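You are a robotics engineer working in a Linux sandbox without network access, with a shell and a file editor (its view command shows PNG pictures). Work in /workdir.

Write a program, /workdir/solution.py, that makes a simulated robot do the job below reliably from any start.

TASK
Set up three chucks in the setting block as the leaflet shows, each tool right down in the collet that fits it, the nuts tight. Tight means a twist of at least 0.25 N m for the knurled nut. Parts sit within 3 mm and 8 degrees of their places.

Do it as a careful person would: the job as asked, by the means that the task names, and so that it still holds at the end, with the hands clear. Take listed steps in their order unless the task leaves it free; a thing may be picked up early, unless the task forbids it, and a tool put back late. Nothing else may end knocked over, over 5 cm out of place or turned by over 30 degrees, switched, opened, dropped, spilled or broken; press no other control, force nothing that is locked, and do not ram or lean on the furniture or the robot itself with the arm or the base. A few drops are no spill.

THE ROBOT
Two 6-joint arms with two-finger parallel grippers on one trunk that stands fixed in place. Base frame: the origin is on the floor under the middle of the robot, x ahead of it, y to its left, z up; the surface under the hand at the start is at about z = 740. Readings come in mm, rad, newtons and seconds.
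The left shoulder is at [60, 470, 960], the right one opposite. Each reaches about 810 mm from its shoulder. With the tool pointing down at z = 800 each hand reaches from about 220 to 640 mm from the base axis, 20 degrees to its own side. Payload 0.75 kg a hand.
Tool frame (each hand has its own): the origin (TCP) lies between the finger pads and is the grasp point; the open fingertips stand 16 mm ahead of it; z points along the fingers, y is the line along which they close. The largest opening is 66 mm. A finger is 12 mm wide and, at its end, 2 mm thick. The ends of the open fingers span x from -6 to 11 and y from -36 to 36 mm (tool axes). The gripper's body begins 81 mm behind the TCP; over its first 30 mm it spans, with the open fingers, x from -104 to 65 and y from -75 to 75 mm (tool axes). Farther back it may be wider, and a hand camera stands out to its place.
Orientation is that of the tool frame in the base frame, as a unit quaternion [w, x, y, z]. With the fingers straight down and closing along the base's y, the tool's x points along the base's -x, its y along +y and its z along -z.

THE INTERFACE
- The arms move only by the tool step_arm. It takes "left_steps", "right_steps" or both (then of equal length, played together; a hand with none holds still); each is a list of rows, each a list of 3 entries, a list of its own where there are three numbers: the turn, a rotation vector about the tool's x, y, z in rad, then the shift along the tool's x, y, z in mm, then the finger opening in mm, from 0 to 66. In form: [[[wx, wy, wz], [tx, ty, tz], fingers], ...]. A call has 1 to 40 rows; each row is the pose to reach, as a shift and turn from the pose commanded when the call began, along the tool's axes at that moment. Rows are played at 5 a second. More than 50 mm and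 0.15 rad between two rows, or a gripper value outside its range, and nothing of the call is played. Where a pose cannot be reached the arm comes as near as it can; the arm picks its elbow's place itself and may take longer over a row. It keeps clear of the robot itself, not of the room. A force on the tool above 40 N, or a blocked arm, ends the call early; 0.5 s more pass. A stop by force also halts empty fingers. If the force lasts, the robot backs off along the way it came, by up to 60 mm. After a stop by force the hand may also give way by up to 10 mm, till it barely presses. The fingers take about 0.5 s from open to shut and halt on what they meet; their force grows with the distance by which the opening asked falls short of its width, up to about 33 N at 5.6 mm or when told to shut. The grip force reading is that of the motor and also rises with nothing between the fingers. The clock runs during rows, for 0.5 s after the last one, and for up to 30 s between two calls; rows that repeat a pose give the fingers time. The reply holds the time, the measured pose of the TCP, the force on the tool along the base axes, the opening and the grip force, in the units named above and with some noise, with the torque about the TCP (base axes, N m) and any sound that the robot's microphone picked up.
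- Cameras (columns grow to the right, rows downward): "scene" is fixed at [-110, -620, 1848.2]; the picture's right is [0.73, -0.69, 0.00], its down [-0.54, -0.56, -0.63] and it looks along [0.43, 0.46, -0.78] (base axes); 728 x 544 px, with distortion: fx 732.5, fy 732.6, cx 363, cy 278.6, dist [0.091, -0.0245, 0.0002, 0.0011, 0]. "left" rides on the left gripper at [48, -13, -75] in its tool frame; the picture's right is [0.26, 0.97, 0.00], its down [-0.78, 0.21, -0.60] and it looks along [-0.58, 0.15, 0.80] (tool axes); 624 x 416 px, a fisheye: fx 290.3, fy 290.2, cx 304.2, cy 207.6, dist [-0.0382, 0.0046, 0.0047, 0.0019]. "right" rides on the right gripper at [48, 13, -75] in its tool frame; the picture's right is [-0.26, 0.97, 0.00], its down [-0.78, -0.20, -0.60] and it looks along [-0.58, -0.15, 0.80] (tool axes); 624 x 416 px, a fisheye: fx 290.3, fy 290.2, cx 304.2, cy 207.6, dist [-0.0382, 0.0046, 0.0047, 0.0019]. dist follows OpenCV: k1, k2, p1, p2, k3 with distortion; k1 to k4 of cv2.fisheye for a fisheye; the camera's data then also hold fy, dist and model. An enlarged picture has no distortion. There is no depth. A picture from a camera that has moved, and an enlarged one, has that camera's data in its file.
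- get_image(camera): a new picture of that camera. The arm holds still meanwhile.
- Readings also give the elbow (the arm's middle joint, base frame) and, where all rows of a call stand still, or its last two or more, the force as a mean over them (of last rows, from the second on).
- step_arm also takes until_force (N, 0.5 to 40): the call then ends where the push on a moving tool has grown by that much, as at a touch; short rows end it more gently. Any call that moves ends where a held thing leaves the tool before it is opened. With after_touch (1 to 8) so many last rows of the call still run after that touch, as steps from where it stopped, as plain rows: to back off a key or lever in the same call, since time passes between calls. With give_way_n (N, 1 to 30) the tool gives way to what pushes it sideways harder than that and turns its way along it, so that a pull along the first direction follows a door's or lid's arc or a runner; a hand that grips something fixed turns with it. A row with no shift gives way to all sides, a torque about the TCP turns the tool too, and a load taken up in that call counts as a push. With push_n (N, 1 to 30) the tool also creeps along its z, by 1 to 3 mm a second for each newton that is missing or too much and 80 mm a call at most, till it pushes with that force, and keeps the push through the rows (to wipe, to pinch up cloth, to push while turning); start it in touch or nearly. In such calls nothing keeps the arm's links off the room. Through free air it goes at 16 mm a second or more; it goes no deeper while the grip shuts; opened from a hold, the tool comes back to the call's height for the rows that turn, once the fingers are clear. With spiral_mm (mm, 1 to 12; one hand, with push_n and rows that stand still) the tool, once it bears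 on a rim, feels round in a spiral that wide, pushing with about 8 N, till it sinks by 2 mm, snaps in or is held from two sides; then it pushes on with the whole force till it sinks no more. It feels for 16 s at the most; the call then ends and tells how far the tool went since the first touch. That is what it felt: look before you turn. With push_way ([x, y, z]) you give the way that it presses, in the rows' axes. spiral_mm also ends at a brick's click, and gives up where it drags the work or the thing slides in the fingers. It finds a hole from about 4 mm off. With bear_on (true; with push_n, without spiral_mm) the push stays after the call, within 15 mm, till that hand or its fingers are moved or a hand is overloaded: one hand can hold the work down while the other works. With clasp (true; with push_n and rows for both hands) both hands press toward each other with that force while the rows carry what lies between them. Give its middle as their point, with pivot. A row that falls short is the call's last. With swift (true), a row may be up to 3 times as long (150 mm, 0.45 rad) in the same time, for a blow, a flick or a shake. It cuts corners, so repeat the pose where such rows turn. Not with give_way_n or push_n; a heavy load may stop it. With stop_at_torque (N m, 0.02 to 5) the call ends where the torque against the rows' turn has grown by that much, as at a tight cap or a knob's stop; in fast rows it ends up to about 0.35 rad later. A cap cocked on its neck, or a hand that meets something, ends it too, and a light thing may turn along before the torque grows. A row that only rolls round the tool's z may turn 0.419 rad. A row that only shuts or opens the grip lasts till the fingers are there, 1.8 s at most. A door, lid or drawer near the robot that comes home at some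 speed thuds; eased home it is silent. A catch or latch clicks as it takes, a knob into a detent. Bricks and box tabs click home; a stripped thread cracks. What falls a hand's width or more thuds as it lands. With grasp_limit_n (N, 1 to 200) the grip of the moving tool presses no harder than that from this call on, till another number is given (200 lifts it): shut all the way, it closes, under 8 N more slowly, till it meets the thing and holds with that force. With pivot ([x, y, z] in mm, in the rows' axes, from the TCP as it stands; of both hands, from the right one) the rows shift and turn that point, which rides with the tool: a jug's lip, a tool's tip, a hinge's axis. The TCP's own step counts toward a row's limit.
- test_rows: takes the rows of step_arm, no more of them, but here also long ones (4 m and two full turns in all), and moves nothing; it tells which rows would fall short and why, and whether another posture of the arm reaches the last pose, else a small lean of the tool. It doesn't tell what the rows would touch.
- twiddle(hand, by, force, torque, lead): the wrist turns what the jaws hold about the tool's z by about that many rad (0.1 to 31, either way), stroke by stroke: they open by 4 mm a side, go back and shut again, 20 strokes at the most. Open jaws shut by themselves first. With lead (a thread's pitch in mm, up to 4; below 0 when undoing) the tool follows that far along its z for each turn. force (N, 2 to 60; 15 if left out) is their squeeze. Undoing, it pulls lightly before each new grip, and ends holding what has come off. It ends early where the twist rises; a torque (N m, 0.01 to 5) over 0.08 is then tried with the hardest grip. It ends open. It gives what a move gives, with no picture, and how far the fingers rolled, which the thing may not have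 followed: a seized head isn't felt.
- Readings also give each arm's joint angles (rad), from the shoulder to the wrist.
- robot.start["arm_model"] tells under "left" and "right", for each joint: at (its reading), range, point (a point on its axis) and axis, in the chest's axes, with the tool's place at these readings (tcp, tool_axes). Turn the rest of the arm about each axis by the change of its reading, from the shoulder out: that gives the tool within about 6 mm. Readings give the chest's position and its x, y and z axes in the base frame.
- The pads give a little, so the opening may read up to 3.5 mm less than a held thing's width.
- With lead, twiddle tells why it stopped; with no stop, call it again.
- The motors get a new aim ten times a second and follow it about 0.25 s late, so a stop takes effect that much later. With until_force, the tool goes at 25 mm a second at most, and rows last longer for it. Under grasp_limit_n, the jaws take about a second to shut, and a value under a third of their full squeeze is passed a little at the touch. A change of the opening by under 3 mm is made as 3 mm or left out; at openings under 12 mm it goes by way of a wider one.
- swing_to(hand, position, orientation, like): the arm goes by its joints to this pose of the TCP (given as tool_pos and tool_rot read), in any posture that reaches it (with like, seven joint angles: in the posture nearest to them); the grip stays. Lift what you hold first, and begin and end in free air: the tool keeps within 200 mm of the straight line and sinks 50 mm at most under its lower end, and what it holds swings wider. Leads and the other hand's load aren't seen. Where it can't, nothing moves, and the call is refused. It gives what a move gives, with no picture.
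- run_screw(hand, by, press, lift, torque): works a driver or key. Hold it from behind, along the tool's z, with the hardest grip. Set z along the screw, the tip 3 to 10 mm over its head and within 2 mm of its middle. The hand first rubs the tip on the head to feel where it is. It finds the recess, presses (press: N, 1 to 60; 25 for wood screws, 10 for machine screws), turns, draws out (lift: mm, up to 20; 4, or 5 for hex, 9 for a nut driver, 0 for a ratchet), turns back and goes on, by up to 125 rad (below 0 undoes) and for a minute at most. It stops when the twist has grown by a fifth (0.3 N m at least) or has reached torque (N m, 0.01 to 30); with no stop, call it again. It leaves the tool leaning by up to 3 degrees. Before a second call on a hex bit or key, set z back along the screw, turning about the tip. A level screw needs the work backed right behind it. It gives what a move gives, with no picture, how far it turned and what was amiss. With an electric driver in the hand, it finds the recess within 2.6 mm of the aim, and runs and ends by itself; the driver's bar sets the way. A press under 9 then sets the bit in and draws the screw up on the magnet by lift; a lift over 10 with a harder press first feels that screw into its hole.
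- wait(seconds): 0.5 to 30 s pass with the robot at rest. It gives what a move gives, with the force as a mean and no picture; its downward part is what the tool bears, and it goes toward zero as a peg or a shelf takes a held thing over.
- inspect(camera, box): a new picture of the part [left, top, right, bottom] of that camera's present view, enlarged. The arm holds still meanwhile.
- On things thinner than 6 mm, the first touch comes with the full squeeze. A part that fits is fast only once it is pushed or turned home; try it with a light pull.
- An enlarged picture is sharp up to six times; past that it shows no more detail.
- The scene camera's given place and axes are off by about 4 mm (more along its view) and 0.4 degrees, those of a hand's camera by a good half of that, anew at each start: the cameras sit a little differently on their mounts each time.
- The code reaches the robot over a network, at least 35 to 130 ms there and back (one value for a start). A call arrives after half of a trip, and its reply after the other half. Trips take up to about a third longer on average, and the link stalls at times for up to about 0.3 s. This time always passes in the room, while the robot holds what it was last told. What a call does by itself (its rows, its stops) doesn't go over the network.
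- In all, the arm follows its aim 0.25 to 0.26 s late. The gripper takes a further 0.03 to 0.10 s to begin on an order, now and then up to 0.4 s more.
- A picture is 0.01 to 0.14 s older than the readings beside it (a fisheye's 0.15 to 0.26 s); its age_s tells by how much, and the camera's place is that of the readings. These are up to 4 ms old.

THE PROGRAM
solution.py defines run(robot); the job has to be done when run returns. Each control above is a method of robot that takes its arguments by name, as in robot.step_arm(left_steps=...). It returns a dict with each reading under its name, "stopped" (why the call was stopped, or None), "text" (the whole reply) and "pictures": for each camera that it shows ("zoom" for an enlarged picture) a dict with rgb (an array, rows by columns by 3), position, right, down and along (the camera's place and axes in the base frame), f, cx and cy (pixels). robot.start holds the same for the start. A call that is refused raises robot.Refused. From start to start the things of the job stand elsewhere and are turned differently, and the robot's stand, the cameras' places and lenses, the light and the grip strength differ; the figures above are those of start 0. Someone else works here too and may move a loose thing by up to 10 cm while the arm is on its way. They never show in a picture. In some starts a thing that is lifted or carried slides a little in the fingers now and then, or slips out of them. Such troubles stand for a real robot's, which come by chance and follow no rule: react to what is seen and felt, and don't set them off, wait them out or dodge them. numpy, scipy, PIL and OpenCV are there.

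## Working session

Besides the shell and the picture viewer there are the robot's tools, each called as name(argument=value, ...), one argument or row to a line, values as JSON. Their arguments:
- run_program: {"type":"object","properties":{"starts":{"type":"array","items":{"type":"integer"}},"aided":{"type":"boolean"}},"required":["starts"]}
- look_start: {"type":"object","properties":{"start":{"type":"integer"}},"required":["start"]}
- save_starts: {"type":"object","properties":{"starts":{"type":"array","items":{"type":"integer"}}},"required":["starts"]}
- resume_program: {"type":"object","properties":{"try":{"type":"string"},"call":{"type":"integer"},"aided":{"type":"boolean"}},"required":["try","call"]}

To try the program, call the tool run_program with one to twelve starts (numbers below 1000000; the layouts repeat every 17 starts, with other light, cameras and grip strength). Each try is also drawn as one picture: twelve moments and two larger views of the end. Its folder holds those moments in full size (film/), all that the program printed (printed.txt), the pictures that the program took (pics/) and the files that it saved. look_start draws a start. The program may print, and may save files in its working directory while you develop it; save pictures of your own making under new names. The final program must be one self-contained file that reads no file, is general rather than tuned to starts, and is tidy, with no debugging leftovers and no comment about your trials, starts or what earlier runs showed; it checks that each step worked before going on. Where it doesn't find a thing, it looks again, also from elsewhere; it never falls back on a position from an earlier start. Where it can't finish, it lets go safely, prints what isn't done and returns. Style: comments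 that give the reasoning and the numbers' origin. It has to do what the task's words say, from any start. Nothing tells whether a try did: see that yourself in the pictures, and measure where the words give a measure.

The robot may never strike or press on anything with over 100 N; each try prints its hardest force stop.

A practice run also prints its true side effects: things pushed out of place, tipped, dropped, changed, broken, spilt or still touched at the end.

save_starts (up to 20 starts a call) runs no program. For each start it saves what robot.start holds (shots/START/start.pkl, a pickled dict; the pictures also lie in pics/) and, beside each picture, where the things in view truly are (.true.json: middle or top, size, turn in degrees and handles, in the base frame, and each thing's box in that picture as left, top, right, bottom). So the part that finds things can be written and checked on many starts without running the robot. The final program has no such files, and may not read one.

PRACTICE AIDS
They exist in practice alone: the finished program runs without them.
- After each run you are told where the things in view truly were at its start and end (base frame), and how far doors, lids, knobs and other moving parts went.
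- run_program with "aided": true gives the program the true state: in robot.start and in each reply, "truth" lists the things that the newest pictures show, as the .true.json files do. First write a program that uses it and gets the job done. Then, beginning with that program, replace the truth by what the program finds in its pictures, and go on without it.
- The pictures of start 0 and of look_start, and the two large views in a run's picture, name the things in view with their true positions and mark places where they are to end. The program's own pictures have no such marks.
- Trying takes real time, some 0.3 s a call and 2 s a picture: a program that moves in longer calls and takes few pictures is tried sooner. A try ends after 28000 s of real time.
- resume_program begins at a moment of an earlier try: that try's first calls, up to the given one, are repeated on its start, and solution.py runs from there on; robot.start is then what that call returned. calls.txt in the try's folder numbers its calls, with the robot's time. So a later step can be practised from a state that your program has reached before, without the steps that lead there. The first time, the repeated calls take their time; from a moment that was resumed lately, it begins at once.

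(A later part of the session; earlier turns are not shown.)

View /tmp/m.png

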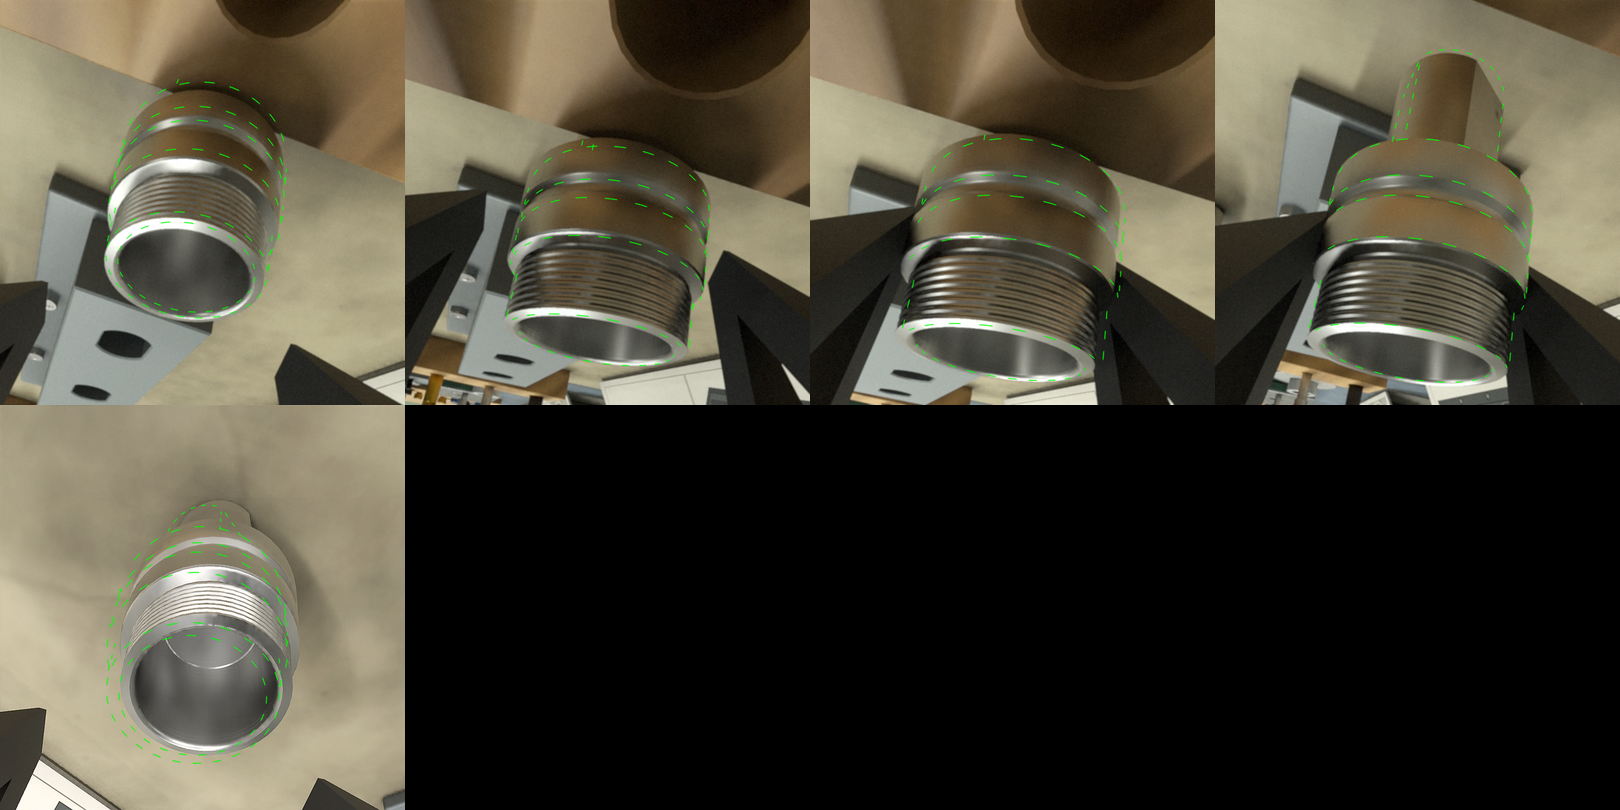

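```bash
cd /workdir; cat src/a_base.py src/b_shapes.py
```

```text
"""Set up three collet chucks in the setting block, as the leaflet shows.

The order is the leaflet's: the bodies into the sockets T1 to T3, the collets
(small, medium, large), the tools (edge finder, reamer, test bar), then the
nuts over the tools, screwed tight.

Lengths are in mm, angles in rad, poses are 4 x 4 matrices in the base frame.
"""
import cv2
import numpy as np
from scipy.optimize import least_squares
from scipy.spatial.transform import Rotation

DEG = np.pi / 180
TABLE = 740.0
UP = np.array([0.0, 0.0, 1.0])


class Trouble(Exception):
    """A step did not work; the message says which."""


# ------------------------------------------------------------------ geometry

def length(v):
    return np.linalg.norm(v, axis=-1)


def unit(v):
    return v / (length(v)[..., None] + 1e-12)


def wrapped(angle, period=2 * np.pi):
    return (angle + period / 2) % period - period / 2


def spin(axis, angle):
    """Rotation matrices about x, y or z (axis 0, 1, 2), for any array of angles."""
    angle = np.asarray(angle, float)
    i, j = (axis + 1) % 3, (axis + 2) % 3
    R = np.zeros(angle.shape + (3, 3))
    R[..., axis, axis] = 1
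    R[..., i, i] = R[..., j, j] = np.cos(angle)
    R[..., j, i] = np.sin(angle)
    R[..., i, j] = -np.sin(angle)
    return R


def turn(vector):
    return cv2.Rodrigues(np.array(vector, float))[0]


def turn_of(R):
    return Rotation.from_matrix(R).as_rotvec()


def frame(R=np.eye(3), p=(0, 0, 0)):
    R, p = np.asarray(R, float), np.asarray(p, float)
    T = np.zeros(np.broadcast_shapes(R.shape[:-2], p.shape[:-1]) + (4, 4))
    T[..., :3, :3], T[..., :3, 3], T[..., 3, 3] = R, p, 1
    return T


def inverse(T):
    back = np.swapaxes(T[..., :3, :3], -1, -2)
    return frame(back, -(back @ T[..., :3, 3:])[..., 0])


def apply(T, points):
    return np.asarray(points, float) @ T[:3, :3].T + T[:3, 3]


def shifted(T, by):
    return frame(T[..., :3, :3], T[..., :3, 3] + by)


def motion(x, about):
    """The rigid motion that turns by x[3:6] about a point and shifts by x[:3]."""
    R = turn(x[3:6])
    return frame(R, about + x[:3] - R @ about)


def standing(x, y, z=TABLE, yaw=0.0):
    return frame(spin(2, yaw), (x, y, z))


def yaw_of(T):
    return np.arctan2(T[1, 0], T[0, 0])


def lean_of(T):
    return np.arccos(np.clip(T[2, 2], -1, 1))


def hand_axes(heading, tilt):
    """Fingers raised by tilt from straight down toward heading; they close level."""
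    return spin(2, heading) @ spin(1, -np.asarray(tilt)) @ np.diag([-1.0, 1.0, -1.0])


# -------------------------------------------------------------------- shapes
# Sizes were read off enlarged pictures of the parts. An edge is handled as a
# short run of 5 points; shapes give the edges that an eye would see of them.

def straight_edges(a, b, step):
    a, b = np.array(a, float), np.array(b, float)
    n = max(1, int(round(length(b - a) / step)))
    return (a + (np.arange(5 * n)[:, None] + 0.5) / (5 * n) * (b - a)).reshape(n, 5, 3)


def round_edges(radius, z, n, first=0.0, last=2 * np.pi):
    a = first + (last - first) * (np.arange(5 * n) + 0.5) / (5 * n)
    return np.stack([radius * np.cos(a), radius * np.sin(a), z + 0 * a], -1).reshape(n, 5, 3)


def flatted_edges(radius, flat, z):
    """The outline of a round shank with two flats across x."""
    a = np.arccos(flat / radius)
    half = 0.9 * radius * np.sin(a)
    side = np.concatenate([straight_edges((flat, -half, z), (flat, half, z), half / 2),
                           round_edges(radius, z, 8, a + 0.04, np.pi - a - 0.04)])
    return np.concatenate([side, side * [-1, -1, 1]])


def box_distance(P, low, high):
    d = np.maximum(np.array(low) - P, P - np.array(high))
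    return length(np.maximum(d, 0)) + np.minimum(d.max(-1), 0)


class Lathe:
    """A turned part: its foot is at z = 0 and its axis is z.

    profile: the closed section (radius, z). rings: (radius, z) of edges that show.
    flanks: (radius, z, radius, z) of cones whose outlines show.
    domes: (radius, z of the centre, own radius) of rounded upper shoulders.
    """

    GRAIN = 4

    def __init__(self, name, weight, profile, rings, flanks, domes=()):
        self.name, self.weight = name, weight
        self.rings, self.flanks, self.domes = rings, flanks, domes
        self.profile = np.array(profile, float)
        self.radius, self.height = self.profile.max(0)
        size = (int((self.height + 8) * self.GRAIN), int((self.radius + 4) * self.GRAIN))
        solid = np.zeros(size, np.uint8)
        corners = np.round((self.profile + [0, 4]) * self.GRAIN * 16).astype(np.int32)
        cv2.fillPoly(solid, [corners], 1, shift=4)
        self.field = (cv2.distanceTransform(1 - solid, cv2.DIST_L2, 5)
                      - cv2.distanceTransform(solid, cv2.DIST_L2, 5)) / self.GRAIN
        self.points = np.concatenate([
            round_edges(r, z, 3).reshape(-1, 3)
            for r0, z0, r1, z1 in flanks
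            for r, z in np.linspace((r0, z0), (r1, z1), 2 + int(abs(z1 - z0) / 8))])

    def distance(self, P):
        row, column = (P[..., 2] + 4) * self.GRAIN, np.hypot(P[..., 0], P[..., 1]) * self.GRAIN
        i = np.clip(row, 0, self.field.shape[0] - 1)
        j = np.minimum(column, self.field.shape[1] - 1)
        beyond = np.hypot(row - i, column - j) / self.GRAIN
        return self.field[np.rint(i).astype(int), np.rint(j).astype(int)] + beyond

    def edges(self, eye):
        found = [round_edges(r, z, int(10 + r * 0.7)) for r, z in self.rings]
        away, bearing = np.hypot(eye[0], eye[1]), np.arctan2(eye[1], eye[0])
        for r0, z0, r1, z1 in self.flanks:
            cosine = (r0 + (r1 - r0) / (z1 - z0) * (eye[2] - z0)) / (away + 1e-9)
            if abs(cosine) < 0.97:
                for a in bearing + np.arccos(cosine) * np.array([-1, 1]):
                    c, s = np.cos(a), np.sin(a)
                    found.append(straight_edges((r0 * c, r0 * s, z0), (r1 * c, r1 * s, z1), 4))
        for r, z, size in self.domes:
            core = round_edges(r, z, int(14 + r))
            outward = unit(core * [1, 1, 0])
            slope = np.arctan(((core - eye) * outward).sum(-1) / (eye[2] - z + 1e-9))[..., None]
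            found.append((core + size * (np.cos(slope) * outward + np.sin(slope) * UP))[slope[:, 2, 0] > -0.1])
        return np.concatenate(found)


class Body(Lathe):
    """The chuck body: a turned part whose shank has two flats."""

    SHANK, FLAT, SHANK_LENGTH = 12.5, 10.4, 32.0

    def __init__(self):
        super().__init__(
            "chuck body", 2.9,
            [(0, 0), (11.7, 0), (12.5, 0.8), (12.5, 32), (21, 32), (21, 40), (19, 42), (21, 44),
             (21, 52), (19, 52), (19, 66), (16, 66), (12, 38), (0, 38)],
            [(20.8, 32.3), (21, 40), (21, 44), (20.8, 51.7), (18.7, 65.6), (16, 65.5)],
            [(21, 33, 21, 39), (21, 45, 21, 51), (19, 53, 19, 65)])
        shank = [flatted_edges(self.SHANK, self.FLAT, z)[:, 2] for z in (0, 8, 16, 24)]
        self.points = np.concatenate([self.points] + shank)

    def distance(self, P):
        cut = np.minimum(np.abs(P[..., 0]) - self.FLAT, self.SHANK_LENGTH - P[..., 2])
        return np.maximum(super().distance(P), cut)

    def edges(self, eye):
        foot = flatted_edges(self.SHANK, self.FLAT, 0.6)
        rim = round_edges(self.SHANK, 0, 36).reshape(-1, 3)
        rim[:, 0] = rim[:, 0].clip(-self.FLAT, self.FLAT)
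        sight = rim[:, :2] - eye[:2]
        across = (sight[:, 0] * eye[1] - sight[:, 1] * eye[0]) / length(sight)
        # The corners of the flats tell the yaw best.
        corners = np.array([self.FLAT, np.sqrt(self.SHANK ** 2 - self.FLAT ** 2), 0]) * [[1, 1, 1], [1, -1, 1]]
        feet = list(rim[[across.argmin(), across.argmax()]])
        feet += [c for c in np.vstack([corners, -corners]) if min(length(c - f) for f in feet[:2]) > 1]
        outline = [straight_edges(f + 2 * UP, f + 30 * UP, 4) for f in feet]
        return np.concatenate([super().edges(eye), foot] + outline)


class Slab:
    """A block with its foot at z = 0, its long side along y and a row of round holes."""

    weight = 0.0

    def __init__(self, name, width, span, height, holes=()):
        self.name, self.height, self.holes = name, height, holes
        self.half = np.array([width, span]) / 2
        self.radius = length(self.half)

    def distance(self, P):
        return box_distance(P, np.r_[-self.half, 0], np.r_[self.half, self.height])

    def outline(self, z):
        corners = np.c_[self.half * [[-1, -1], [1, -1], [1, 1], [-1, 1]], [z] * 4]
        return np.concatenate([straight_edges(a + (b - a) * 0.02, b - (b - a) * 0.02, length(b - a) ** 0.6 / 2)
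                               for a, b in zip(corners, np.roll(corners, -1, 0))])

    def edges(self, eye):
        return np.concatenate([self.outline(self.height)]
                              + [round_edges(r, self.height, 14) + [0, y, 0] for y, r in self.holes])


class SettingBlock(Slab):
    """The bolted block: three flatted sockets, T1 at +y, on a flange."""

    SOCKETS = (75.0, 0.0, -75.0)
    RADIUS, FLAT, CHAMFER = 12.7, 10.6, 0.5

    def __init__(self):
        super().__init__("setting block", 56, 216, 40)

    def distance(self, P):
        y = P[..., 1] - np.clip(np.rint(P[..., 1] / 75), -1, 1) * 75
        socket = np.minimum(self.RADIUS - np.hypot(P[..., 0], y), self.FLAT - np.abs(P[..., 0]))
        # The flange is 8 thick; its bolts' heads stand 5 more above it.
        return np.minimum(np.maximum(super().distance(P), socket),
                          np.maximum(box_distance(P, (-46, -112, 0), (46, 112, 13)), socket))

    def edges(self, eye):
        found = [self.outline(self.height)]
        for y in self.SOCKETS:
            inner = flatted_edges(self.RADIUS, self.FLAT, self.height - self.CHAMFER) + [0, y, 0]
            outer = flatted_edges(self.RADIUS + self.CHAMFER, self.FLAT + self.CHAMFER, self.height) + [0, y, 0]
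            # Where the chamfer faces the eye, the dark of the hole begins at its inner edge.
            normal = np.cross(outer[:, 2] - inner[:, 2], inner[:, -1] - inner[:, 0])
            faces = (normal * (eye - inner[:, 2])).sum(1) > 0
            found.append(np.where(faces[:, None, None], inner, outer))
        return np.concatenate(found)


def collet(name, bore):
    return Lathe(name, 1.1,
                 [(bore, 0), (11.5, 0), (15.3, 26), (14, 27), (16, 29.5), (16, 34), (12.5, 34),
                  (12.5, 38.5), (11, 40), (bore + 1, 40), (bore, 39)],
                 [(11.5, 0.4), (15.3, 26), (16, 29.5), (15.8, 33.5), (bore + 0.3, 39.2)],
                 [(11.7, 1, 15.2, 25), (16, 30, 16, 33)], [(10.5, 38, 2)])


BODY = Body()
COLLETS = [collet("small collet", 5), collet("medium collet", 6.5), collet("large collet", 8)]
TOOLS = [
    Lathe("edge finder", 0.5,
          [(0, 0), (4.2, 0), (5, 0.8), (5, 57), (6.5, 58), (6.5, 78), (3, 78), (3, 88), (0, 88)],
          [(4.9, 0.6), (6.5, 62.2), (6.5, 72.2), (6.4, 77.8), (2.9, 87.8)],
          [(5, 2, 5, 56), (6.5, 59, 6.5, 77), (3, 79, 3, 87)]),
    Lathe("reamer", 0.9,
          [(0, 0), (5.7, 0), (6.5, 0.8), (6.5, 56), (7, 57), (7, 96), (0, 96)],
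          [(6.4, 0.6), (6, 95.8)], [(6.5, 2, 6.5, 55), (6.7, 58, 6.7, 95)]),
    Lathe("test bar", 1.5,
          [(0, 0), (7.2, 0), (8, 0.8), (8, 57), (10, 58), (10, 82), (8, 84), (0, 84)],
          [(7.9, 0.6)], [(8, 2, 8, 56), (10, 59, 10, 81)], [(8, 81.8, 2)])]
NUT = Lathe("knurled nut", 1.4,
            [(19.3, 0), (25, 0), (25, 18), (24, 18), (23.5, 21), (21, 23.5), (14.5, 24), (14.2, 20), (19.3, 18)],
            [(24.6, 0.3), (14.4, 23.7)], [(24.8, 1, 24.8, 17)], [(19.4, 19.2, 4.6)])
BLOCK = SettingBlock()
TOOL_BLOCK = Slab("tool block", 48, 160, 34)
CHUCK_BLOCK = Slab("chuck block", 60, 200, 30, [(-66, 13.5), (0, 13.5), (66, 13.5)])


class Thing:
    """A shape at a pose. In a hand, in_hand is its pose in the tool frame."""

    def __init__(self, shape, pose):
        self.shape, self.pose = shape, pose
        self.in_hand = None
        self.yaw_known = False

    @property
    def middle(self):
        return apply(self.pose, (0, 0, self.shape.height / 2))

    def distance(self, P):
        return self.shape.distance((P - self.pose[:3, 3]) @ self.pose[:3, :3])


class Gripper:
    """The hand's shape at an opening, in the tool frame (measured on pictures of it)."""

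    # A finger along z: its span in x, and its thickness outward from the pad.
    FINGER_Z = [-72, -62, -47, -32, 0, 16]
    FINGER = [[-22, -25, -28, -22, -8, -3], [22, 27, 33, 23, 13, 9], [25, 25, 25, 24, 9, 2.5]]
    # Rails, motor, wrist, a second camera's case, the hand camera with its stalk.
    BOXES = [((-22, -75, -100), (22, 75, -72)), ((-25, -22, -135), (25, 22, -100)),
             ((-32, -32, -235), (32, 32, -135)), ((-110, -25, -140), (-22, 25, -95)),
             ((22, -24, -95), (67, 24, -69))]
    height, radius = 0.0, 250.0

    def __init__(self, opening):
        self.opening = opening

    def distance(self, P):
        """Roughly, and of the fingers alone: enough to tell what they hide."""
        low, high, thick = (np.interp(P[..., 2], self.FINGER_Z, v) for v in self.FINGER)
        out = np.abs(P[..., 1]) - self.opening / 2
        return np.maximum.reduce([low - P[..., 0], P[..., 0] - high, -out, out - thick, P[..., 2] - 16]) - 1.2

    def finger_points(self):
        found = []
        for z in np.r_[16:-10:-4.0, -12:-73:-7.5]:
            low, high, thick = (np.interp(z, self.FINGER_Z, v) for v in self.FINGER)
            for x in np.linspace(low, high, 3 + int((high - low) / 12)):
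                found += [(x, side * (self.opening / 2 + y), z) for y in (0, thick) for side in (-1, 1)]
        return np.array(found)

    @classmethod
    def case_points(cls):
        found = []
        for low, high in cls.BOXES:
            axes = [np.linspace(a, b, 2 + int((b - a) / 11)) for a, b in zip(low, high)]
            grid = np.stack(np.meshgrid(*axes), -1).reshape(-1, 3)
            found.append(grid[box_distance(grid, low, high) > -0.1])
        return np.concatenate(found)
```

```bash
cd /workdir; cat src/c_arm.py
```

```text
# ----------------------------------------------------------------------- arm

# Link lengths and shoulders, worked out from robot.start["arm_model"].
UPPER_ARM, FOREARM, HAND = 305.85, 300.0, 199.8
UPPER_ARM_BEND = np.arctan2(300, 59.55)
SHOULDER = {"left": np.array([60.0, 470.0, 960.0]), "right": np.array([60.0, -470.0, 960.0])}
# The left arm counts some joints the other way round; the third reading is a dummy.
JOINT_SIGN = {"left": np.array([-1, 1, 1, -1, 1, -1]), "right": np.ones(6)}
FLANGE_TO_TOOL = np.array([[0.0, 0, 1], [0, 1, 0], [-1, 0, 0]])
# The joints' ranges, less room for offsets and sag. The elbow (straight at
# 0.2) and the wrist's pitch (straight at 0) also stay off their singular places.
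JOINT_LOW = np.array([-2.9, -1.7, 0.45, -2.9, 0.25, -2.9])
JOINT_HIGH = np.array([2.9, 1.17, 2.95, 2.9, 2.08, 2.9])
WIDE_OPEN = 66.0


def forward(side, q):
    """The tool's pose for joint angles q (any array of them)."""
    q = np.asarray(q, float)
    upper, fore = UPPER_ARM_BEND - q[..., 1], np.pi / 2 - q[..., 1] - q[..., 2]
    out = UPPER_ARM * np.cos(upper) + FOREARM * np.cos(fore)
    high = UPPER_ARM * np.sin(upper) + FOREARM * np.sin(fore)
    wrist = SHOULDER[side] + np.stack([out * np.cos(q[..., 0]), out * np.sin(q[..., 0]), high], -1)
    R = (spin(2, q[..., 0]) @ spin(1, -fore) @ spin(0, q[..., 3]) @ spin(1, q[..., 4])
         @ spin(0, q[..., 5]) @ FLANGE_TO_TOOL)
    return frame(R, wrist + HAND * R[..., :, 2])


def backward(side, T):
    """Joint angles (elbow up) for tool poses; out of reach, the elbow comes out straight."""
    R = T[..., :3, :3]
    w = T[..., :3, 3] - HAND * R[..., :, 2] - SHOULDER[side]
    d = length(w)
    waist, slope = np.arctan2(w[..., 1], w[..., 0]), np.arcsin(w[..., 2] / d)
    square = UPPER_ARM ** 2 - FOREARM ** 2
    upper = slope + np.arccos(np.clip((d * d + square) / (2 * UPPER_ARM * d), -1, 1))
    fore = slope - np.arccos(np.clip((d * d - square) / (2 * FOREARM * d), -1, 1))
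    M = np.swapaxes(spin(2, waist) @ spin(1, -fore), -1, -2) @ R @ FLANGE_TO_TOOL.T
    shoulder = UPPER_ARM_BEND - upper
    return np.stack([waist, shoulder, np.pi / 2 - shoulder - fore,
                     np.arctan2(M[..., 1, 0], -M[..., 2, 0]),
                     np.arccos(np.clip(M[..., 0, 0], -1, 1)),
                     np.arctan2(M[..., 0, 1], M[..., 0, 2])], -1)


def joint_room(q):
    """How far the tightest joint is inside its working range (below 0: outside)."""
    return np.minimum(q - JOINT_LOW, JOINT_HIGH - q).min(-1)


def difference(A, B):
    """Shift and turn (base axes) that lead from pose B to pose A."""
    return np.r_[A[:3, 3] - B[:3, 3], turn_of(A[:3, :3] @ B[:3, :3].T)]


def jacobian(side, q, point=(0, 0, 0)):
    """How a point given in the tool frame moves and turns with each joint."""
    T = forward(side, q + np.vstack([np.zeros(6), 1e-5 * np.eye(6)])) @ frame(p=point)
    D = T[1:, :3, :3] @ T[0, :3, :3].T
    return np.vstack([(T[1:, :3, 3] - T[0, :3, 3]).T, D[:, 2, 1], D[:, 0, 2], D[:, 1, 0]]) / 1e-5


def stated_camera(data):
    u, _, v = np.linalg.svd(np.array([data["right"], data["down"], data["along"]], float).T)
    return frame(u @ v, data["position"])


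class Arm:
    """One arm, steered by its joints.

    The readings differ from the truth by a fixed offset in each joint and by the
    camera's seat (self.error, found by calibrate). The joints also come to rest
    off their aim, by sag and by friction that trails the last movement. That lag
    is learned from every free move and added to the aim beforehand.
    """

    # Lag of each joint in mrad, per unit of: constant, own weight's lever (m), load's
    # moment (N m), direction, direction times moment. From the readings at rest.
    LAG = np.array([[0, 0, 25, -5, 0], [-3, 48, 7, -11, -2], [0, 32, 6, -6, -1],
                    [0, 9, 40, -4, 0], [0, 10, 22, -3, 0], [0, 0, 40, -5, 0]]) * 1e-3
    LAG_DOUBT = np.array([[1, 0, 0, 1, 0], [4, 8, 2, 3, 1], [4, 10, 2, 3, 1],
                          [2, 5, 10, 2, 0], [2, 5, 5, 2, 0], [2, 0, 0, 2, 0]]) * 1e-3
    LAG_SCATTER = np.array([1.2, 3, 5, 3, 4.5, 3]) * 1e-3

    def __init__(self, robot, side):
        self.robot, self.side = robot, side
        self.error = np.zeros(12)
        self.lag = self.LAG.copy()
        self.lag_doubt = np.array([np.diag(d ** 2) for d in self.LAG_DOUBT])
        self.direction = np.zeros(6)
        self.opening = WIDE_OPEN
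        self.held = None
        self.take(robot.start)
        self.aim = self.read - self.expected_lag(self.read, self.direction)
        self.seat = inverse(forward(side, self.read)) @ stated_camera(robot.start["pictures"][side])
        self.eye = Camera(robot, self)

    def take(self, reply):
        """Keep a reply's readings. Pose and joints are each rounded; together they are finer."""
        side = self.side
        w, x, y, z = reply[side + "_tool_rot"]
        pose = frame(Rotation.from_quat([x, y, z, w]).as_matrix(), reply[side + "_tool_pos"])
        joints = np.array(reply[side + "_joint angles"])[[0, 1, 3, 4, 5, 6]] * JOINT_SIGN[side]
        self.read = self.joints_at(pose, joints, turn_doubt=6e-4, joint_doubt=6e-4)
        self.gap = reply[side + "_finger_gap"]
        self.force = np.array(reply[side + "_wrist_force"])
        self.torque = np.array(reply[side + "_ft_torque"])
        self.reply = reply

    def joints_at(self, pose, guess, turn_doubt, joint_doubt):
        weight = 1 / np.repeat([0.06, turn_doubt], 3)
        J = jacobian(self.side, guess) * weight[:, None]
        miss = difference(pose, forward(self.side, guess)) * weight
        return guess + np.linalg.solve(J.T @ J + np.eye(6) / joint_doubt ** 2, J.T @ miss)

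    @property
    def joints(self):
        return self.read + self.error[:6]

    @property
    def pose(self):
        return forward(self.side, self.joints)

    def camera(self, read, error=None):
        error = self.error if error is None else error
        return forward(self.side, read + error[:6]) @ self.seat @ motion(error[6:], np.zeros(3))

    def lag_terms(self, q, direction, push=0.0):
        """Pushing down on something acts on the joints like a load that pulls up."""
        at = self.held.in_hand[:3, 3] if self.held else np.zeros(3)
        weight = self.held.shape.weight if self.held else 0.0
        lever = -jacobian(self.side, q, (0, 0, -HAND))[2] / 1000
        load = -jacobian(self.side, q, at)[2] / 1000
        lever[3:] = load[3:]
        return np.stack([np.ones(6), lever, (weight - push) * load, direction, direction * weight * np.abs(load)], 1)

    def expected_lag(self, q, direction, push=0.0):
        return (self.lag * self.lag_terms(q, direction, push)).sum(1)

    def learn_lag(self, moved):
        terms = self.lag_terms(self.read, self.direction)
        for j in np.flatnonzero(moved):
            P, h = self.lag_doubt[j], terms[j]
            spread = h @ P @ h + self.LAG_SCATTER[j] ** 2
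            surprise = self.read[j] - self.aim[j] - self.lag[j] @ h
            if surprise ** 2 < 16 * spread:
                self.lag[j] += P @ h / spread * surprise
                P -= np.outer(P @ h, P @ h) / spread
                P[[0, 3], [0, 3]] += (self.LAG_SCATTER[j] * np.array([0.15, 0.07])) ** 2

    def play(self, aims, opening=None, **options):
        """Send joint aims as rows; returns why the robot stopped, or None."""
        if opening is not None:
            self.opening = float(np.clip(opening, 0, WIDE_OPEN))
        aims = self.within_row_limits(aims)
        for first in range(0, len(aims), 40):
            part = aims[first:first + 40]
            steps = inverse(forward(self.side, self.aim)) @ forward(self.side, part)
            rows = [[turn_of(T[:3, :3]).tolist(), T[:3, 3].tolist(), self.opening] for T in steps]
            self.take(self.robot.step_arm(**{self.side + "_steps": rows}, **options))
            if self.reply["stopped"]:
                self.direction = np.zeros(6)
                self.aim = self.read - self.expected_lag(self.read, self.direction)
                return self.reply["stopped"]
            self.aim = part[-1]
        return None

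    def within_row_limits(self, aims):
        rows, last = [], self.aim
        for aim in aims:
            step = difference(forward(self.side, aim), forward(self.side, last))
            n = 1 + int(max(length(step[:3]) / 45, length(step[3:]) / 0.135))
            rows += [last + (aim - last) * (k + 1) / n for k in range(n)]
            last = aim
        return np.array(rows)

    def follow(self, path, opening=None, free=True, rest=1, push=0.0, **options):
        """Go through true joint angles, one a row, and rest for some rows at the last."""
        aims, last, travel = [], self.joints, np.zeros(6)
        for q in path:
            # A joint counts as reversed once it has to go back by 1.5 mrad.
            moves = np.abs(q - last) > 1.5e-3
            way = np.where(moves, np.sign(q - last), self.direction)
            travel = np.where(way == self.direction, travel, 0) + np.where(moves, np.abs(q - last), 0)
            self.direction, last = way, np.where(moves, q, last)
            aims.append(q - self.error[:6] - self.expected_lag(q, way, push))
        stopped = self.play(aims + aims[-1:] * rest, opening, **options)
        if free and not stopped:
            self.learn_lag(travel > 3e-3)
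        return stopped

    def swing(self, q):
        """Go to true joint angles by swing_to, which also makes the aim known again."""
        self.direction = np.sign(q - self.joints)
        aim = q - self.error[:6] - self.expected_lag(q, self.direction)
        T = forward(self.side, aim)
        x, y, z, w = Rotation.from_matrix(T[:3, :3]).as_quat()
        like = np.insert(aim * JOINT_SIGN[self.side], 2, 0.0)
        self.take(self.robot.swing_to(hand=self.side, position=T[:3, 3].tolist(),
                                      orientation=[w, x, y, z], like=like.tolist()))
        self.aim = aim

    def grip(self, opening, rows=2, **options):
        return self.play([self.aim] * rows, opening, **options)

    def relax(self, opening=None, push=0.0):
        """Aim at where the arm is, so that it leans on nothing."""
        self.direction = np.zeros(6)
        return self.follow([self.joints], opening, free=False, push=push)

    @property
    def held_pose(self):
        return self.pose @ self.held.in_hand

    def holding_at(self, pose):
        """The tool pose that puts the held part at a pose."""
        return pose @ inverse(self.held.in_hand)

    def line(self, goal, start=None, step=4.0):
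        """Joint angles along a straight line of the tool."""
        start = self.pose if start is None else start
        way = difference(goal, start)
        n = 1 + int(max(length(way[:3]) / step, length(way[3:]) / (step / 250)))
        poses = [motion(way * (k + 1) / n, start[:3, 3]) @ start for k in range(n)]
        return backward(self.side, np.array(poses))

    def glide(self, path, speed=150.0, **options):
        """Follow a path of joint angles at a speed (mm/s), easing in and out."""
        path = np.vstack([self.joints, path])
        T = forward(self.side, path)
        # A joint's turn counts like a shift at the hand's length.
        steps = np.maximum(length(np.diff(T[:, :3, 3], axis=0)),
                           np.abs(np.diff(path, axis=0)).max(1) * HAND) + 1e-9
        along = np.r_[0, np.cumsum(steps)]
        n = 2 + int(along[-1] / (speed / 5))
        rates = np.minimum(np.minimum(np.arange(n) + 1, np.arange(n)[::-1] + 0.4), 2.5)
        marks = np.cumsum(rates) / rates.sum() * along[-1]
        return self.follow(np.stack([np.interp(marks, along, q) for q in path.T], 1), **options)
```

```bash
cd /workdir; cat src/d_sight.py
```

```text
# --------------------------------------------------------------------- sight

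class Picture:
    """A picture with its lens and the best estimate of where it was taken from."""

    def __init__(self, data, pose, hidden_by=(), blur=0.7):
        self.rgb, self.pose, self.hidden_by, self.blur = data["rgb"], pose, list(hidden_by), blur
        self.focal = np.array([data["f"], data.get("fy", data["f"])])
        self.centre = np.array([data["cx"], data["cy"]])
        self.fisheye, self.dist = data.get("model") == "fisheye", data.get("dist")
        self.size = np.array(self.rgb.shape[1::-1])
        # The root evens out the contrast between the black and the bright parts.
        self.soft = cv2.GaussianBlur(np.sqrt(self.rgb.astype(np.float32) / 255 + 0.02), (0, 0), blur)

    @property
    def eye(self):
        return self.pose[:3, 3]

    def project(self, P):
        q = (np.asarray(P, float) - self.eye) @ self.pose[:3, :3]
        if self.fisheye:
            r = length(q[..., :2]) + 1e-12
            a = np.arctan2(r, q[..., 2])
            xy = q[..., :2] * (a * np.polyval(np.r_[self.dist[::-1], 1], a * a) / r)[..., None]
        else:
            xy = q[..., :2] / np.maximum(q[..., 2:], 1e-3)
            if self.dist is not None:
                k1, k2, p1, p2, k3 = self.dist
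                xy = xy.clip(-1.5, 1.5)
                x, y = xy[..., 0], xy[..., 1]
                r2 = x * x + y * y
                xy = xy * (1 + r2 * (k1 + r2 * (k2 + r2 * k3)))[..., None] + np.stack(
                    [2 * p1 * x * y + p2 * (r2 + 2 * x * x), p1 * (r2 + 2 * y * y) + 2 * p2 * x * y], -1)
        return xy * self.focal + self.centre

    def slopes(self, P):
        """Pixels per mm of a point's shift along x, y and z: (..., 3, 2)."""
        return (self.project(P[..., None, :] + 0.01 * np.eye(3)) - self.project(P)[..., None, :]) / 0.01

    def scale(self, P):
        return float(np.linalg.svd(self.slopes(np.asarray(P, float)))[1].mean())

    def shows(self, pixels, margin=4):
        inside = ((pixels > margin) & (pixels < self.size - 1 - margin)).all(-1)
        # A fisheye's picture is black beyond its circle.
        return inside & (length(pixels - self.centre) < 1.03 * self.focal[0]) if self.fisheye else inside

    def sample(self, image, pixels):
        flat = np.asarray(pixels, np.float32).reshape(-1, 2)
        padded = np.resize(flat, (-(-len(flat) // 512) * 512, 2)).reshape(-1, 512, 2)
        values = cv2.remap(image, padded, None, cv2.INTER_LINEAR, borderMode=cv2.BORDER_REPLICATE)
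        return values.reshape(-1, *image.shape[2:])[:len(flat)].reshape(pixels.shape[:-1] + image.shape[2:])

    def unhidden(self, P, things):
        """Which points have a free line of sight past the things."""
        sight = unit(self.eye - P)
        free = np.ones(len(P), bool)
        for thing in list(things) + self.hidden_by:
            reach = np.hypot(thing.shape.radius, thing.shape.height / 2) + 1
            nearest = ((thing.middle - P) * sight).sum(1)
            near = free & (nearest > -reach) & (length(P + nearest[:, None] * sight - thing.middle) < reach)
            if near.any():
                first = np.maximum(nearest[near] - reach, 1.0)
                last = np.minimum(nearest[near] + reach, length(self.eye - P[near]))
                t = first[:, None] + (last - first)[:, None] * np.linspace(0, 1, 40) ** 1.3
                free[near] = thing.distance(P[near, None] + t[..., None] * sight[near, None]).min(1) > -0.45
        return free

    def edges_of(self, things, others=()):
        """The things' edges that this picture should show, in the base frame."""
        E = np.concatenate([apply(t.pose, t.shape.edges(apply(inverse(t.pose), self.eye))) for t in things])
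        E = E[self.shows(self.project(E[:, 2]))]
        return E[self.unhidden(E[:, 2], list(things) + list(others))]

    def match(self, E, reach):
        """Seek each edge across its run, up to reach pixels: its normal, offset and strength."""
        pixels = self.project(E)
        along = unit(pixels[:, -1] - pixels[:, 0])
        normal = np.stack([-along[:, 1], along[:, 0]], 1)
        step = max(0.5, reach / 16)
        k = max(1, int(round(1.4 * self.blur / step)))
        offsets = step * np.arange(-int(reach / step) - k - 1, int(reach / step) + k + 2)
        profile = self.sample(self.soft, pixels[:, :, None] + offsets[:, None] * normal[:, None, None]).mean(1)
        rise, offsets = length(profile[:, 2 * k:] - profile[:, :-2 * k]), offsets[k:-k]
        peaks = np.zeros_like(rise)
        peaks[:, 1:-1] = rise[:, 1:-1] * ((rise[:, 1:-1] >= rise[:, 2:]) & (rise[:, 1:-1] > rise[:, :-2]))
        # The root keeps a glint from outbidding the edge that lies where it should.
        best = np.argmax(np.sqrt(peaks) * np.exp(-(offsets / reach) ** 2), 1).clip(1, len(offsets) - 2)
        before, top, after = (rise[np.arange(len(E)), best + i] for i in (-1, 0, 1))
        offset = offsets[best] + step * np.clip((after - before) / (2 * (2 * top - before - after) + 1e-9), -0.5, 0.5)
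        return normal, offset, peaks[np.arange(len(E)), best]


class Fit:
    """The rigid motion that lays the edges of some things onto pictures.

    doubt: a 6 x n matrix whose columns are the shifts and turns (about the point
    pivot) that are thought possible, one standard deviation each.
    reaches: how far edges are sought in each round, in mm.
    """

    EDGE = 0.025      # the least rise over two pixels that counts as an edge; grain stays below it

    def __init__(self, pictures, things, doubt, reaches, others=(), pivot=None, start=None):
        self.things, self.doubt = things, doubt
        self.pivot = things[0].middle if pivot is None else pivot
        self.u = np.zeros(doubt.shape[1]) if start is None else np.array(start, float)
        self.seen = self.good = 0
        self.edges, self.information = [], np.zeros((6, 6))
        for reach in reaches:
            if not self.improve(pictures, others, reach):
                break

    @property
    def move(self):
        return motion(self.doubt @ self.u, self.pivot)

    @property
    def share(self):
        """The share of the edges in view that were found where they belong."""
        return self.good / max(self.seen, 12)

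    @property
    def poses(self):
        return [self.move @ thing.pose for thing in self.things]

    def improve(self, pictures, others, reach):
        moved = [Thing(thing.shape, pose) for thing, pose in zip(self.things, self.poses)]
        pivot = apply(self.move, self.pivot)
        rows, self.edges = [], []
        for picture in pictures:
            E = picture.edges_of(moved, others)
            self.edges.append(E)
            if len(E):
                scale = picture.scale(E[:, 2].mean(0))
                pixels = max(reach * scale, 2.0)
                normal, offset, rise = picture.match(E, pixels)
                per_mm = (picture.slopes(E[:, 2]) * normal[:, None]).sum(-1)
                # An edge is good to about half a pixel, or to the 0.15 mm of the shapes.
                rows.append(np.c_[per_mm, np.cross(E[:, 2] - pivot, per_mm), offset, rise,
                                  np.tile([pixels, np.hypot(0.5, 0.15 * scale)], (len(E), 1))])
        if not rows:
            self.seen = self.good = 0
            return False
        rows = np.concatenate(rows)
        J, (offset, rise, pixels, noise) = rows[:, :6], rows[:, 6:].T
        A, change = J @ self.doubt, np.zeros(len(self.u))
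        for share in (0.5, 0.35, 0.25, 0.2):
            width = np.maximum(share * pixels, noise)
            weight = np.minimum(rise / (2 * self.EDGE), 1) ** 2 / (1 + ((offset - A @ change) / width) ** 2) ** 2
            weight /= 4 * width ** 2
            self.covariance = np.linalg.inv((A.T * weight) @ A + np.eye(len(self.u)))
            change = self.covariance @ ((A.T * weight) @ offset - self.u)
        self.u = self.u + change
        self.information = (J.T * weight) @ J
        self.found = (np.abs(offset - A @ change) < 2 * noise) & (rise > self.EDGE)
        self.seen, self.good = len(rows), int(self.found.sum())
        return True


def doubts(x=0, y=0, z=0, roll=0, pitch=0, yaw=0, axes=np.eye(3)):
    """Standard deviations along and about some axes, as a Fit takes them."""
    sizes = np.array([x, y, z, roll, pitch, yaw], float)
    return (np.kron(np.eye(2), axes) * sizes)[:, sizes > 0]


class Grain:
    """The lie of a picture's edges, blurred, to score a shape at many places at once."""

    def __init__(self, picture, blur):
        self.picture = picture
        dx, dy = (cv2.Sobel(picture.soft, cv2.CV_32F, *d, scale=1 / 8) for d in ((1, 0), (0, 1)))
        xx, yy, xy = (dx * dx).sum(2), (dy * dy).sum(2), (dx * dy).sum(2)
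        # Doubled angles, so that clutter scores zero; every clear edge counts alike.
        lie = np.stack([xx - yy, 2 * xy], -1) / (xx + yy + Fit.EDGE ** 2)[..., None]
        self.lie = cv2.GaussianBlur(lie, (0, 0), max(blur, 0.5))

    def score(self, E, shifts):
        """The mean agreement of the edges E with the picture, for each shift (mm)."""
        picture = self.picture
        pixels = picture.project(E)
        along = unit(pixels[:, -1] - pixels[:, 0])
        wanted = -np.stack([along[:, 0] ** 2 - along[:, 1] ** 2, 2 * along[:, 0] * along[:, 1]], 1)
        at = pixels[:, 2, None].astype(np.float32) + shifts.astype(np.float32) @ picture.slopes(E[:, 2]).astype(np.float32)
        return np.einsum("gsi,gi->s", picture.sample(self.lie, at), wanted.astype(np.float32)) / len(E)


def grid(half, step, axes=np.eye(3)[:2]):
    """Shifts that fill a square, or a cube if three axes are given."""
    marks = np.arange(-half + step / 2, half, step)
    return np.stack(np.meshgrid(*[marks] * len(axes)), -1).reshape(-1, len(axes)) @ np.array(axes)


def seek(picture, things, moves, shifts, blur, others=()):
    """Score the things after each of the moves and then each of the shifts; best first."""
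    grain = Grain(picture, blur * picture.scale(things[0].middle))
    E = picture.edges_of(things, others)
    found = []
    for move in moves if len(E) else ():
        scores = grain.score(apply(move, E), shifts)
        found.append((scores.max(), frame(p=shifts[scores.argmax()]) @ move))
    return [move for _, move in sorted(found, key=lambda f: -f[0])]


def best_fit(pictures, things, moves, doubt, reaches, others=()):
    """Fit from each of several first guesses and keep the one that finds most edges."""
    fits = [Fit(pictures, [Thing(t.shape, move @ t.pose) for t in things], doubt, reaches, others)
            for move in list(moves) or [np.eye(4)]]
    return max(fits, key=lambda fit: fit.good)


class Camera:
    """Takes pictures, whole or enlarged round given points. arm is None for the scene camera."""

    def __init__(self, robot, arm=None):
        self.robot, self.arm = robot, arm
        self.name = arm.side if arm else "scene"
        data = robot.start["pictures"][self.name]
        self.view = Picture(data, stated_camera(data))

    def aimed(self):
        """The camera's present view, for projecting into."""
        if self.arm:
            self.view.pose = self.arm.camera(self.arm.read)
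        return self.view

    def take(self, around=None, margin=0.0):
        if around is None:
            return self.develop(self.robot.get_image(camera=self.name)["pictures"][self.name])
        view = self.aimed()
        pixels = view.project(around)
        margin *= view.scale(np.mean(around, 0))
        low, high = pixels.min(0) - margin, pixels.max(0) + margin
        # Past six times an enlargement shows no more.
        half = np.minimum(max((high - low).max(), view.size[0] / 6), view.size - 2) / 2
        middle = np.clip((low + high) / 2, half, view.size - 1 - half)
        return self.enlarge(np.r_[middle - half, middle + half])

    def enlarge(self, box):
        reply = self.robot.inspect(camera=self.name, box=[int(round(v)) for v in box])
        return self.develop(reply["pictures"]["zoom"])

    def develop(self, data):
        arm = self.arm
        if not arm:
            return Picture(data, self.view.pose)
        # The camera's stated place tells where the joints have crept to meanwhile.
        tool = stated_camera(data) @ inverse(arm.seat)
        arm.read = arm.joints_at(tool, arm.read, turn_doubt=1e-4, joint_doubt=3e-3)
        # A hand camera's enlargements are soft and grainy; more blur costs them no detail.
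        picture = Picture(data, arm.camera(arm.read), [Thing(Gripper(arm.gap), arm.pose)],
                          0.7 if data.get("model") == "fisheye" else 1.1)
        picture.read = arm.read
        return picture

    def mosaic(self, corners, per_mm):
        """One fine picture of a region, pieced together from enlargements."""
        view = self.aimed()
        zoom = np.clip(per_mm / view.scale(corners.mean(0)), 1.5, 6)
        outline = cv2.convexHull(view.project(corners).astype(np.float32))
        low = np.maximum(outline.min((0, 1)), 0)
        high = np.minimum(outline.max((0, 1)), view.size - 1)
        tile = view.size / zoom
        counts = np.ceil((high - low) / (tile - 3)).astype(int)
        tiles = []
        for x in np.linspace(low[0], max(high[0] - tile[0], low[0]), counts[0]):
            for y in np.linspace(low[1], max(high[1] - tile[1], low[1]), counts[1]):
                box = np.minimum([x, y] + tile * [[0, 0], [1, 0], [1, 1], [0, 1]], view.size - 1)
                if cv2.intersectConvexConvex(outline, box.astype(np.float32))[0] > 0.02 * tile.prod():
                    tiles.append(self.enlarge(np.r_[box[0], box[2]]))
        return stitched(tiles, view)


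def stitched(tiles, whole):
    """Paste enlargements together, each brought to the whole picture's exposure."""
    focal = np.mean([t.focal[0] for t in tiles])
    low = np.min([-t.centre / t.focal for t in tiles], 0) * focal
    high = np.max([(t.size - t.centre) / t.focal for t in tiles], 0) * focal
    size = tuple(int(v) for v in high - low)
    canvas = np.zeros(size[::-1] + (3,), np.uint8)
    for t in tiles:
        pixels = (grid(0.5, 0.02, np.eye(2)) + 0.5) * t.size
        sights = apply(t.pose, np.c_[(pixels - t.centre) / t.focal, np.ones(len(pixels))])
        gain = np.median(whole.sample(whole.soft, whole.project(sights)) / t.sample(t.soft, pixels), 0) ** 2
        warp = np.c_[np.diag(focal / t.focal), -t.centre * focal / t.focal - low]
        evened = np.clip(t.rgb[1:-1, 1:-1] * gain, 0, 255).astype(np.uint8)
        warp[:, 2] += warp[:, :2].sum(1)
        cv2.warpAffine(evened, warp, size, canvas, borderMode=cv2.BORDER_TRANSPARENT)
    return Picture({"rgb": canvas, "f": focal, "cx": -low[0], "cy": -low[1]}, whole.pose)
```

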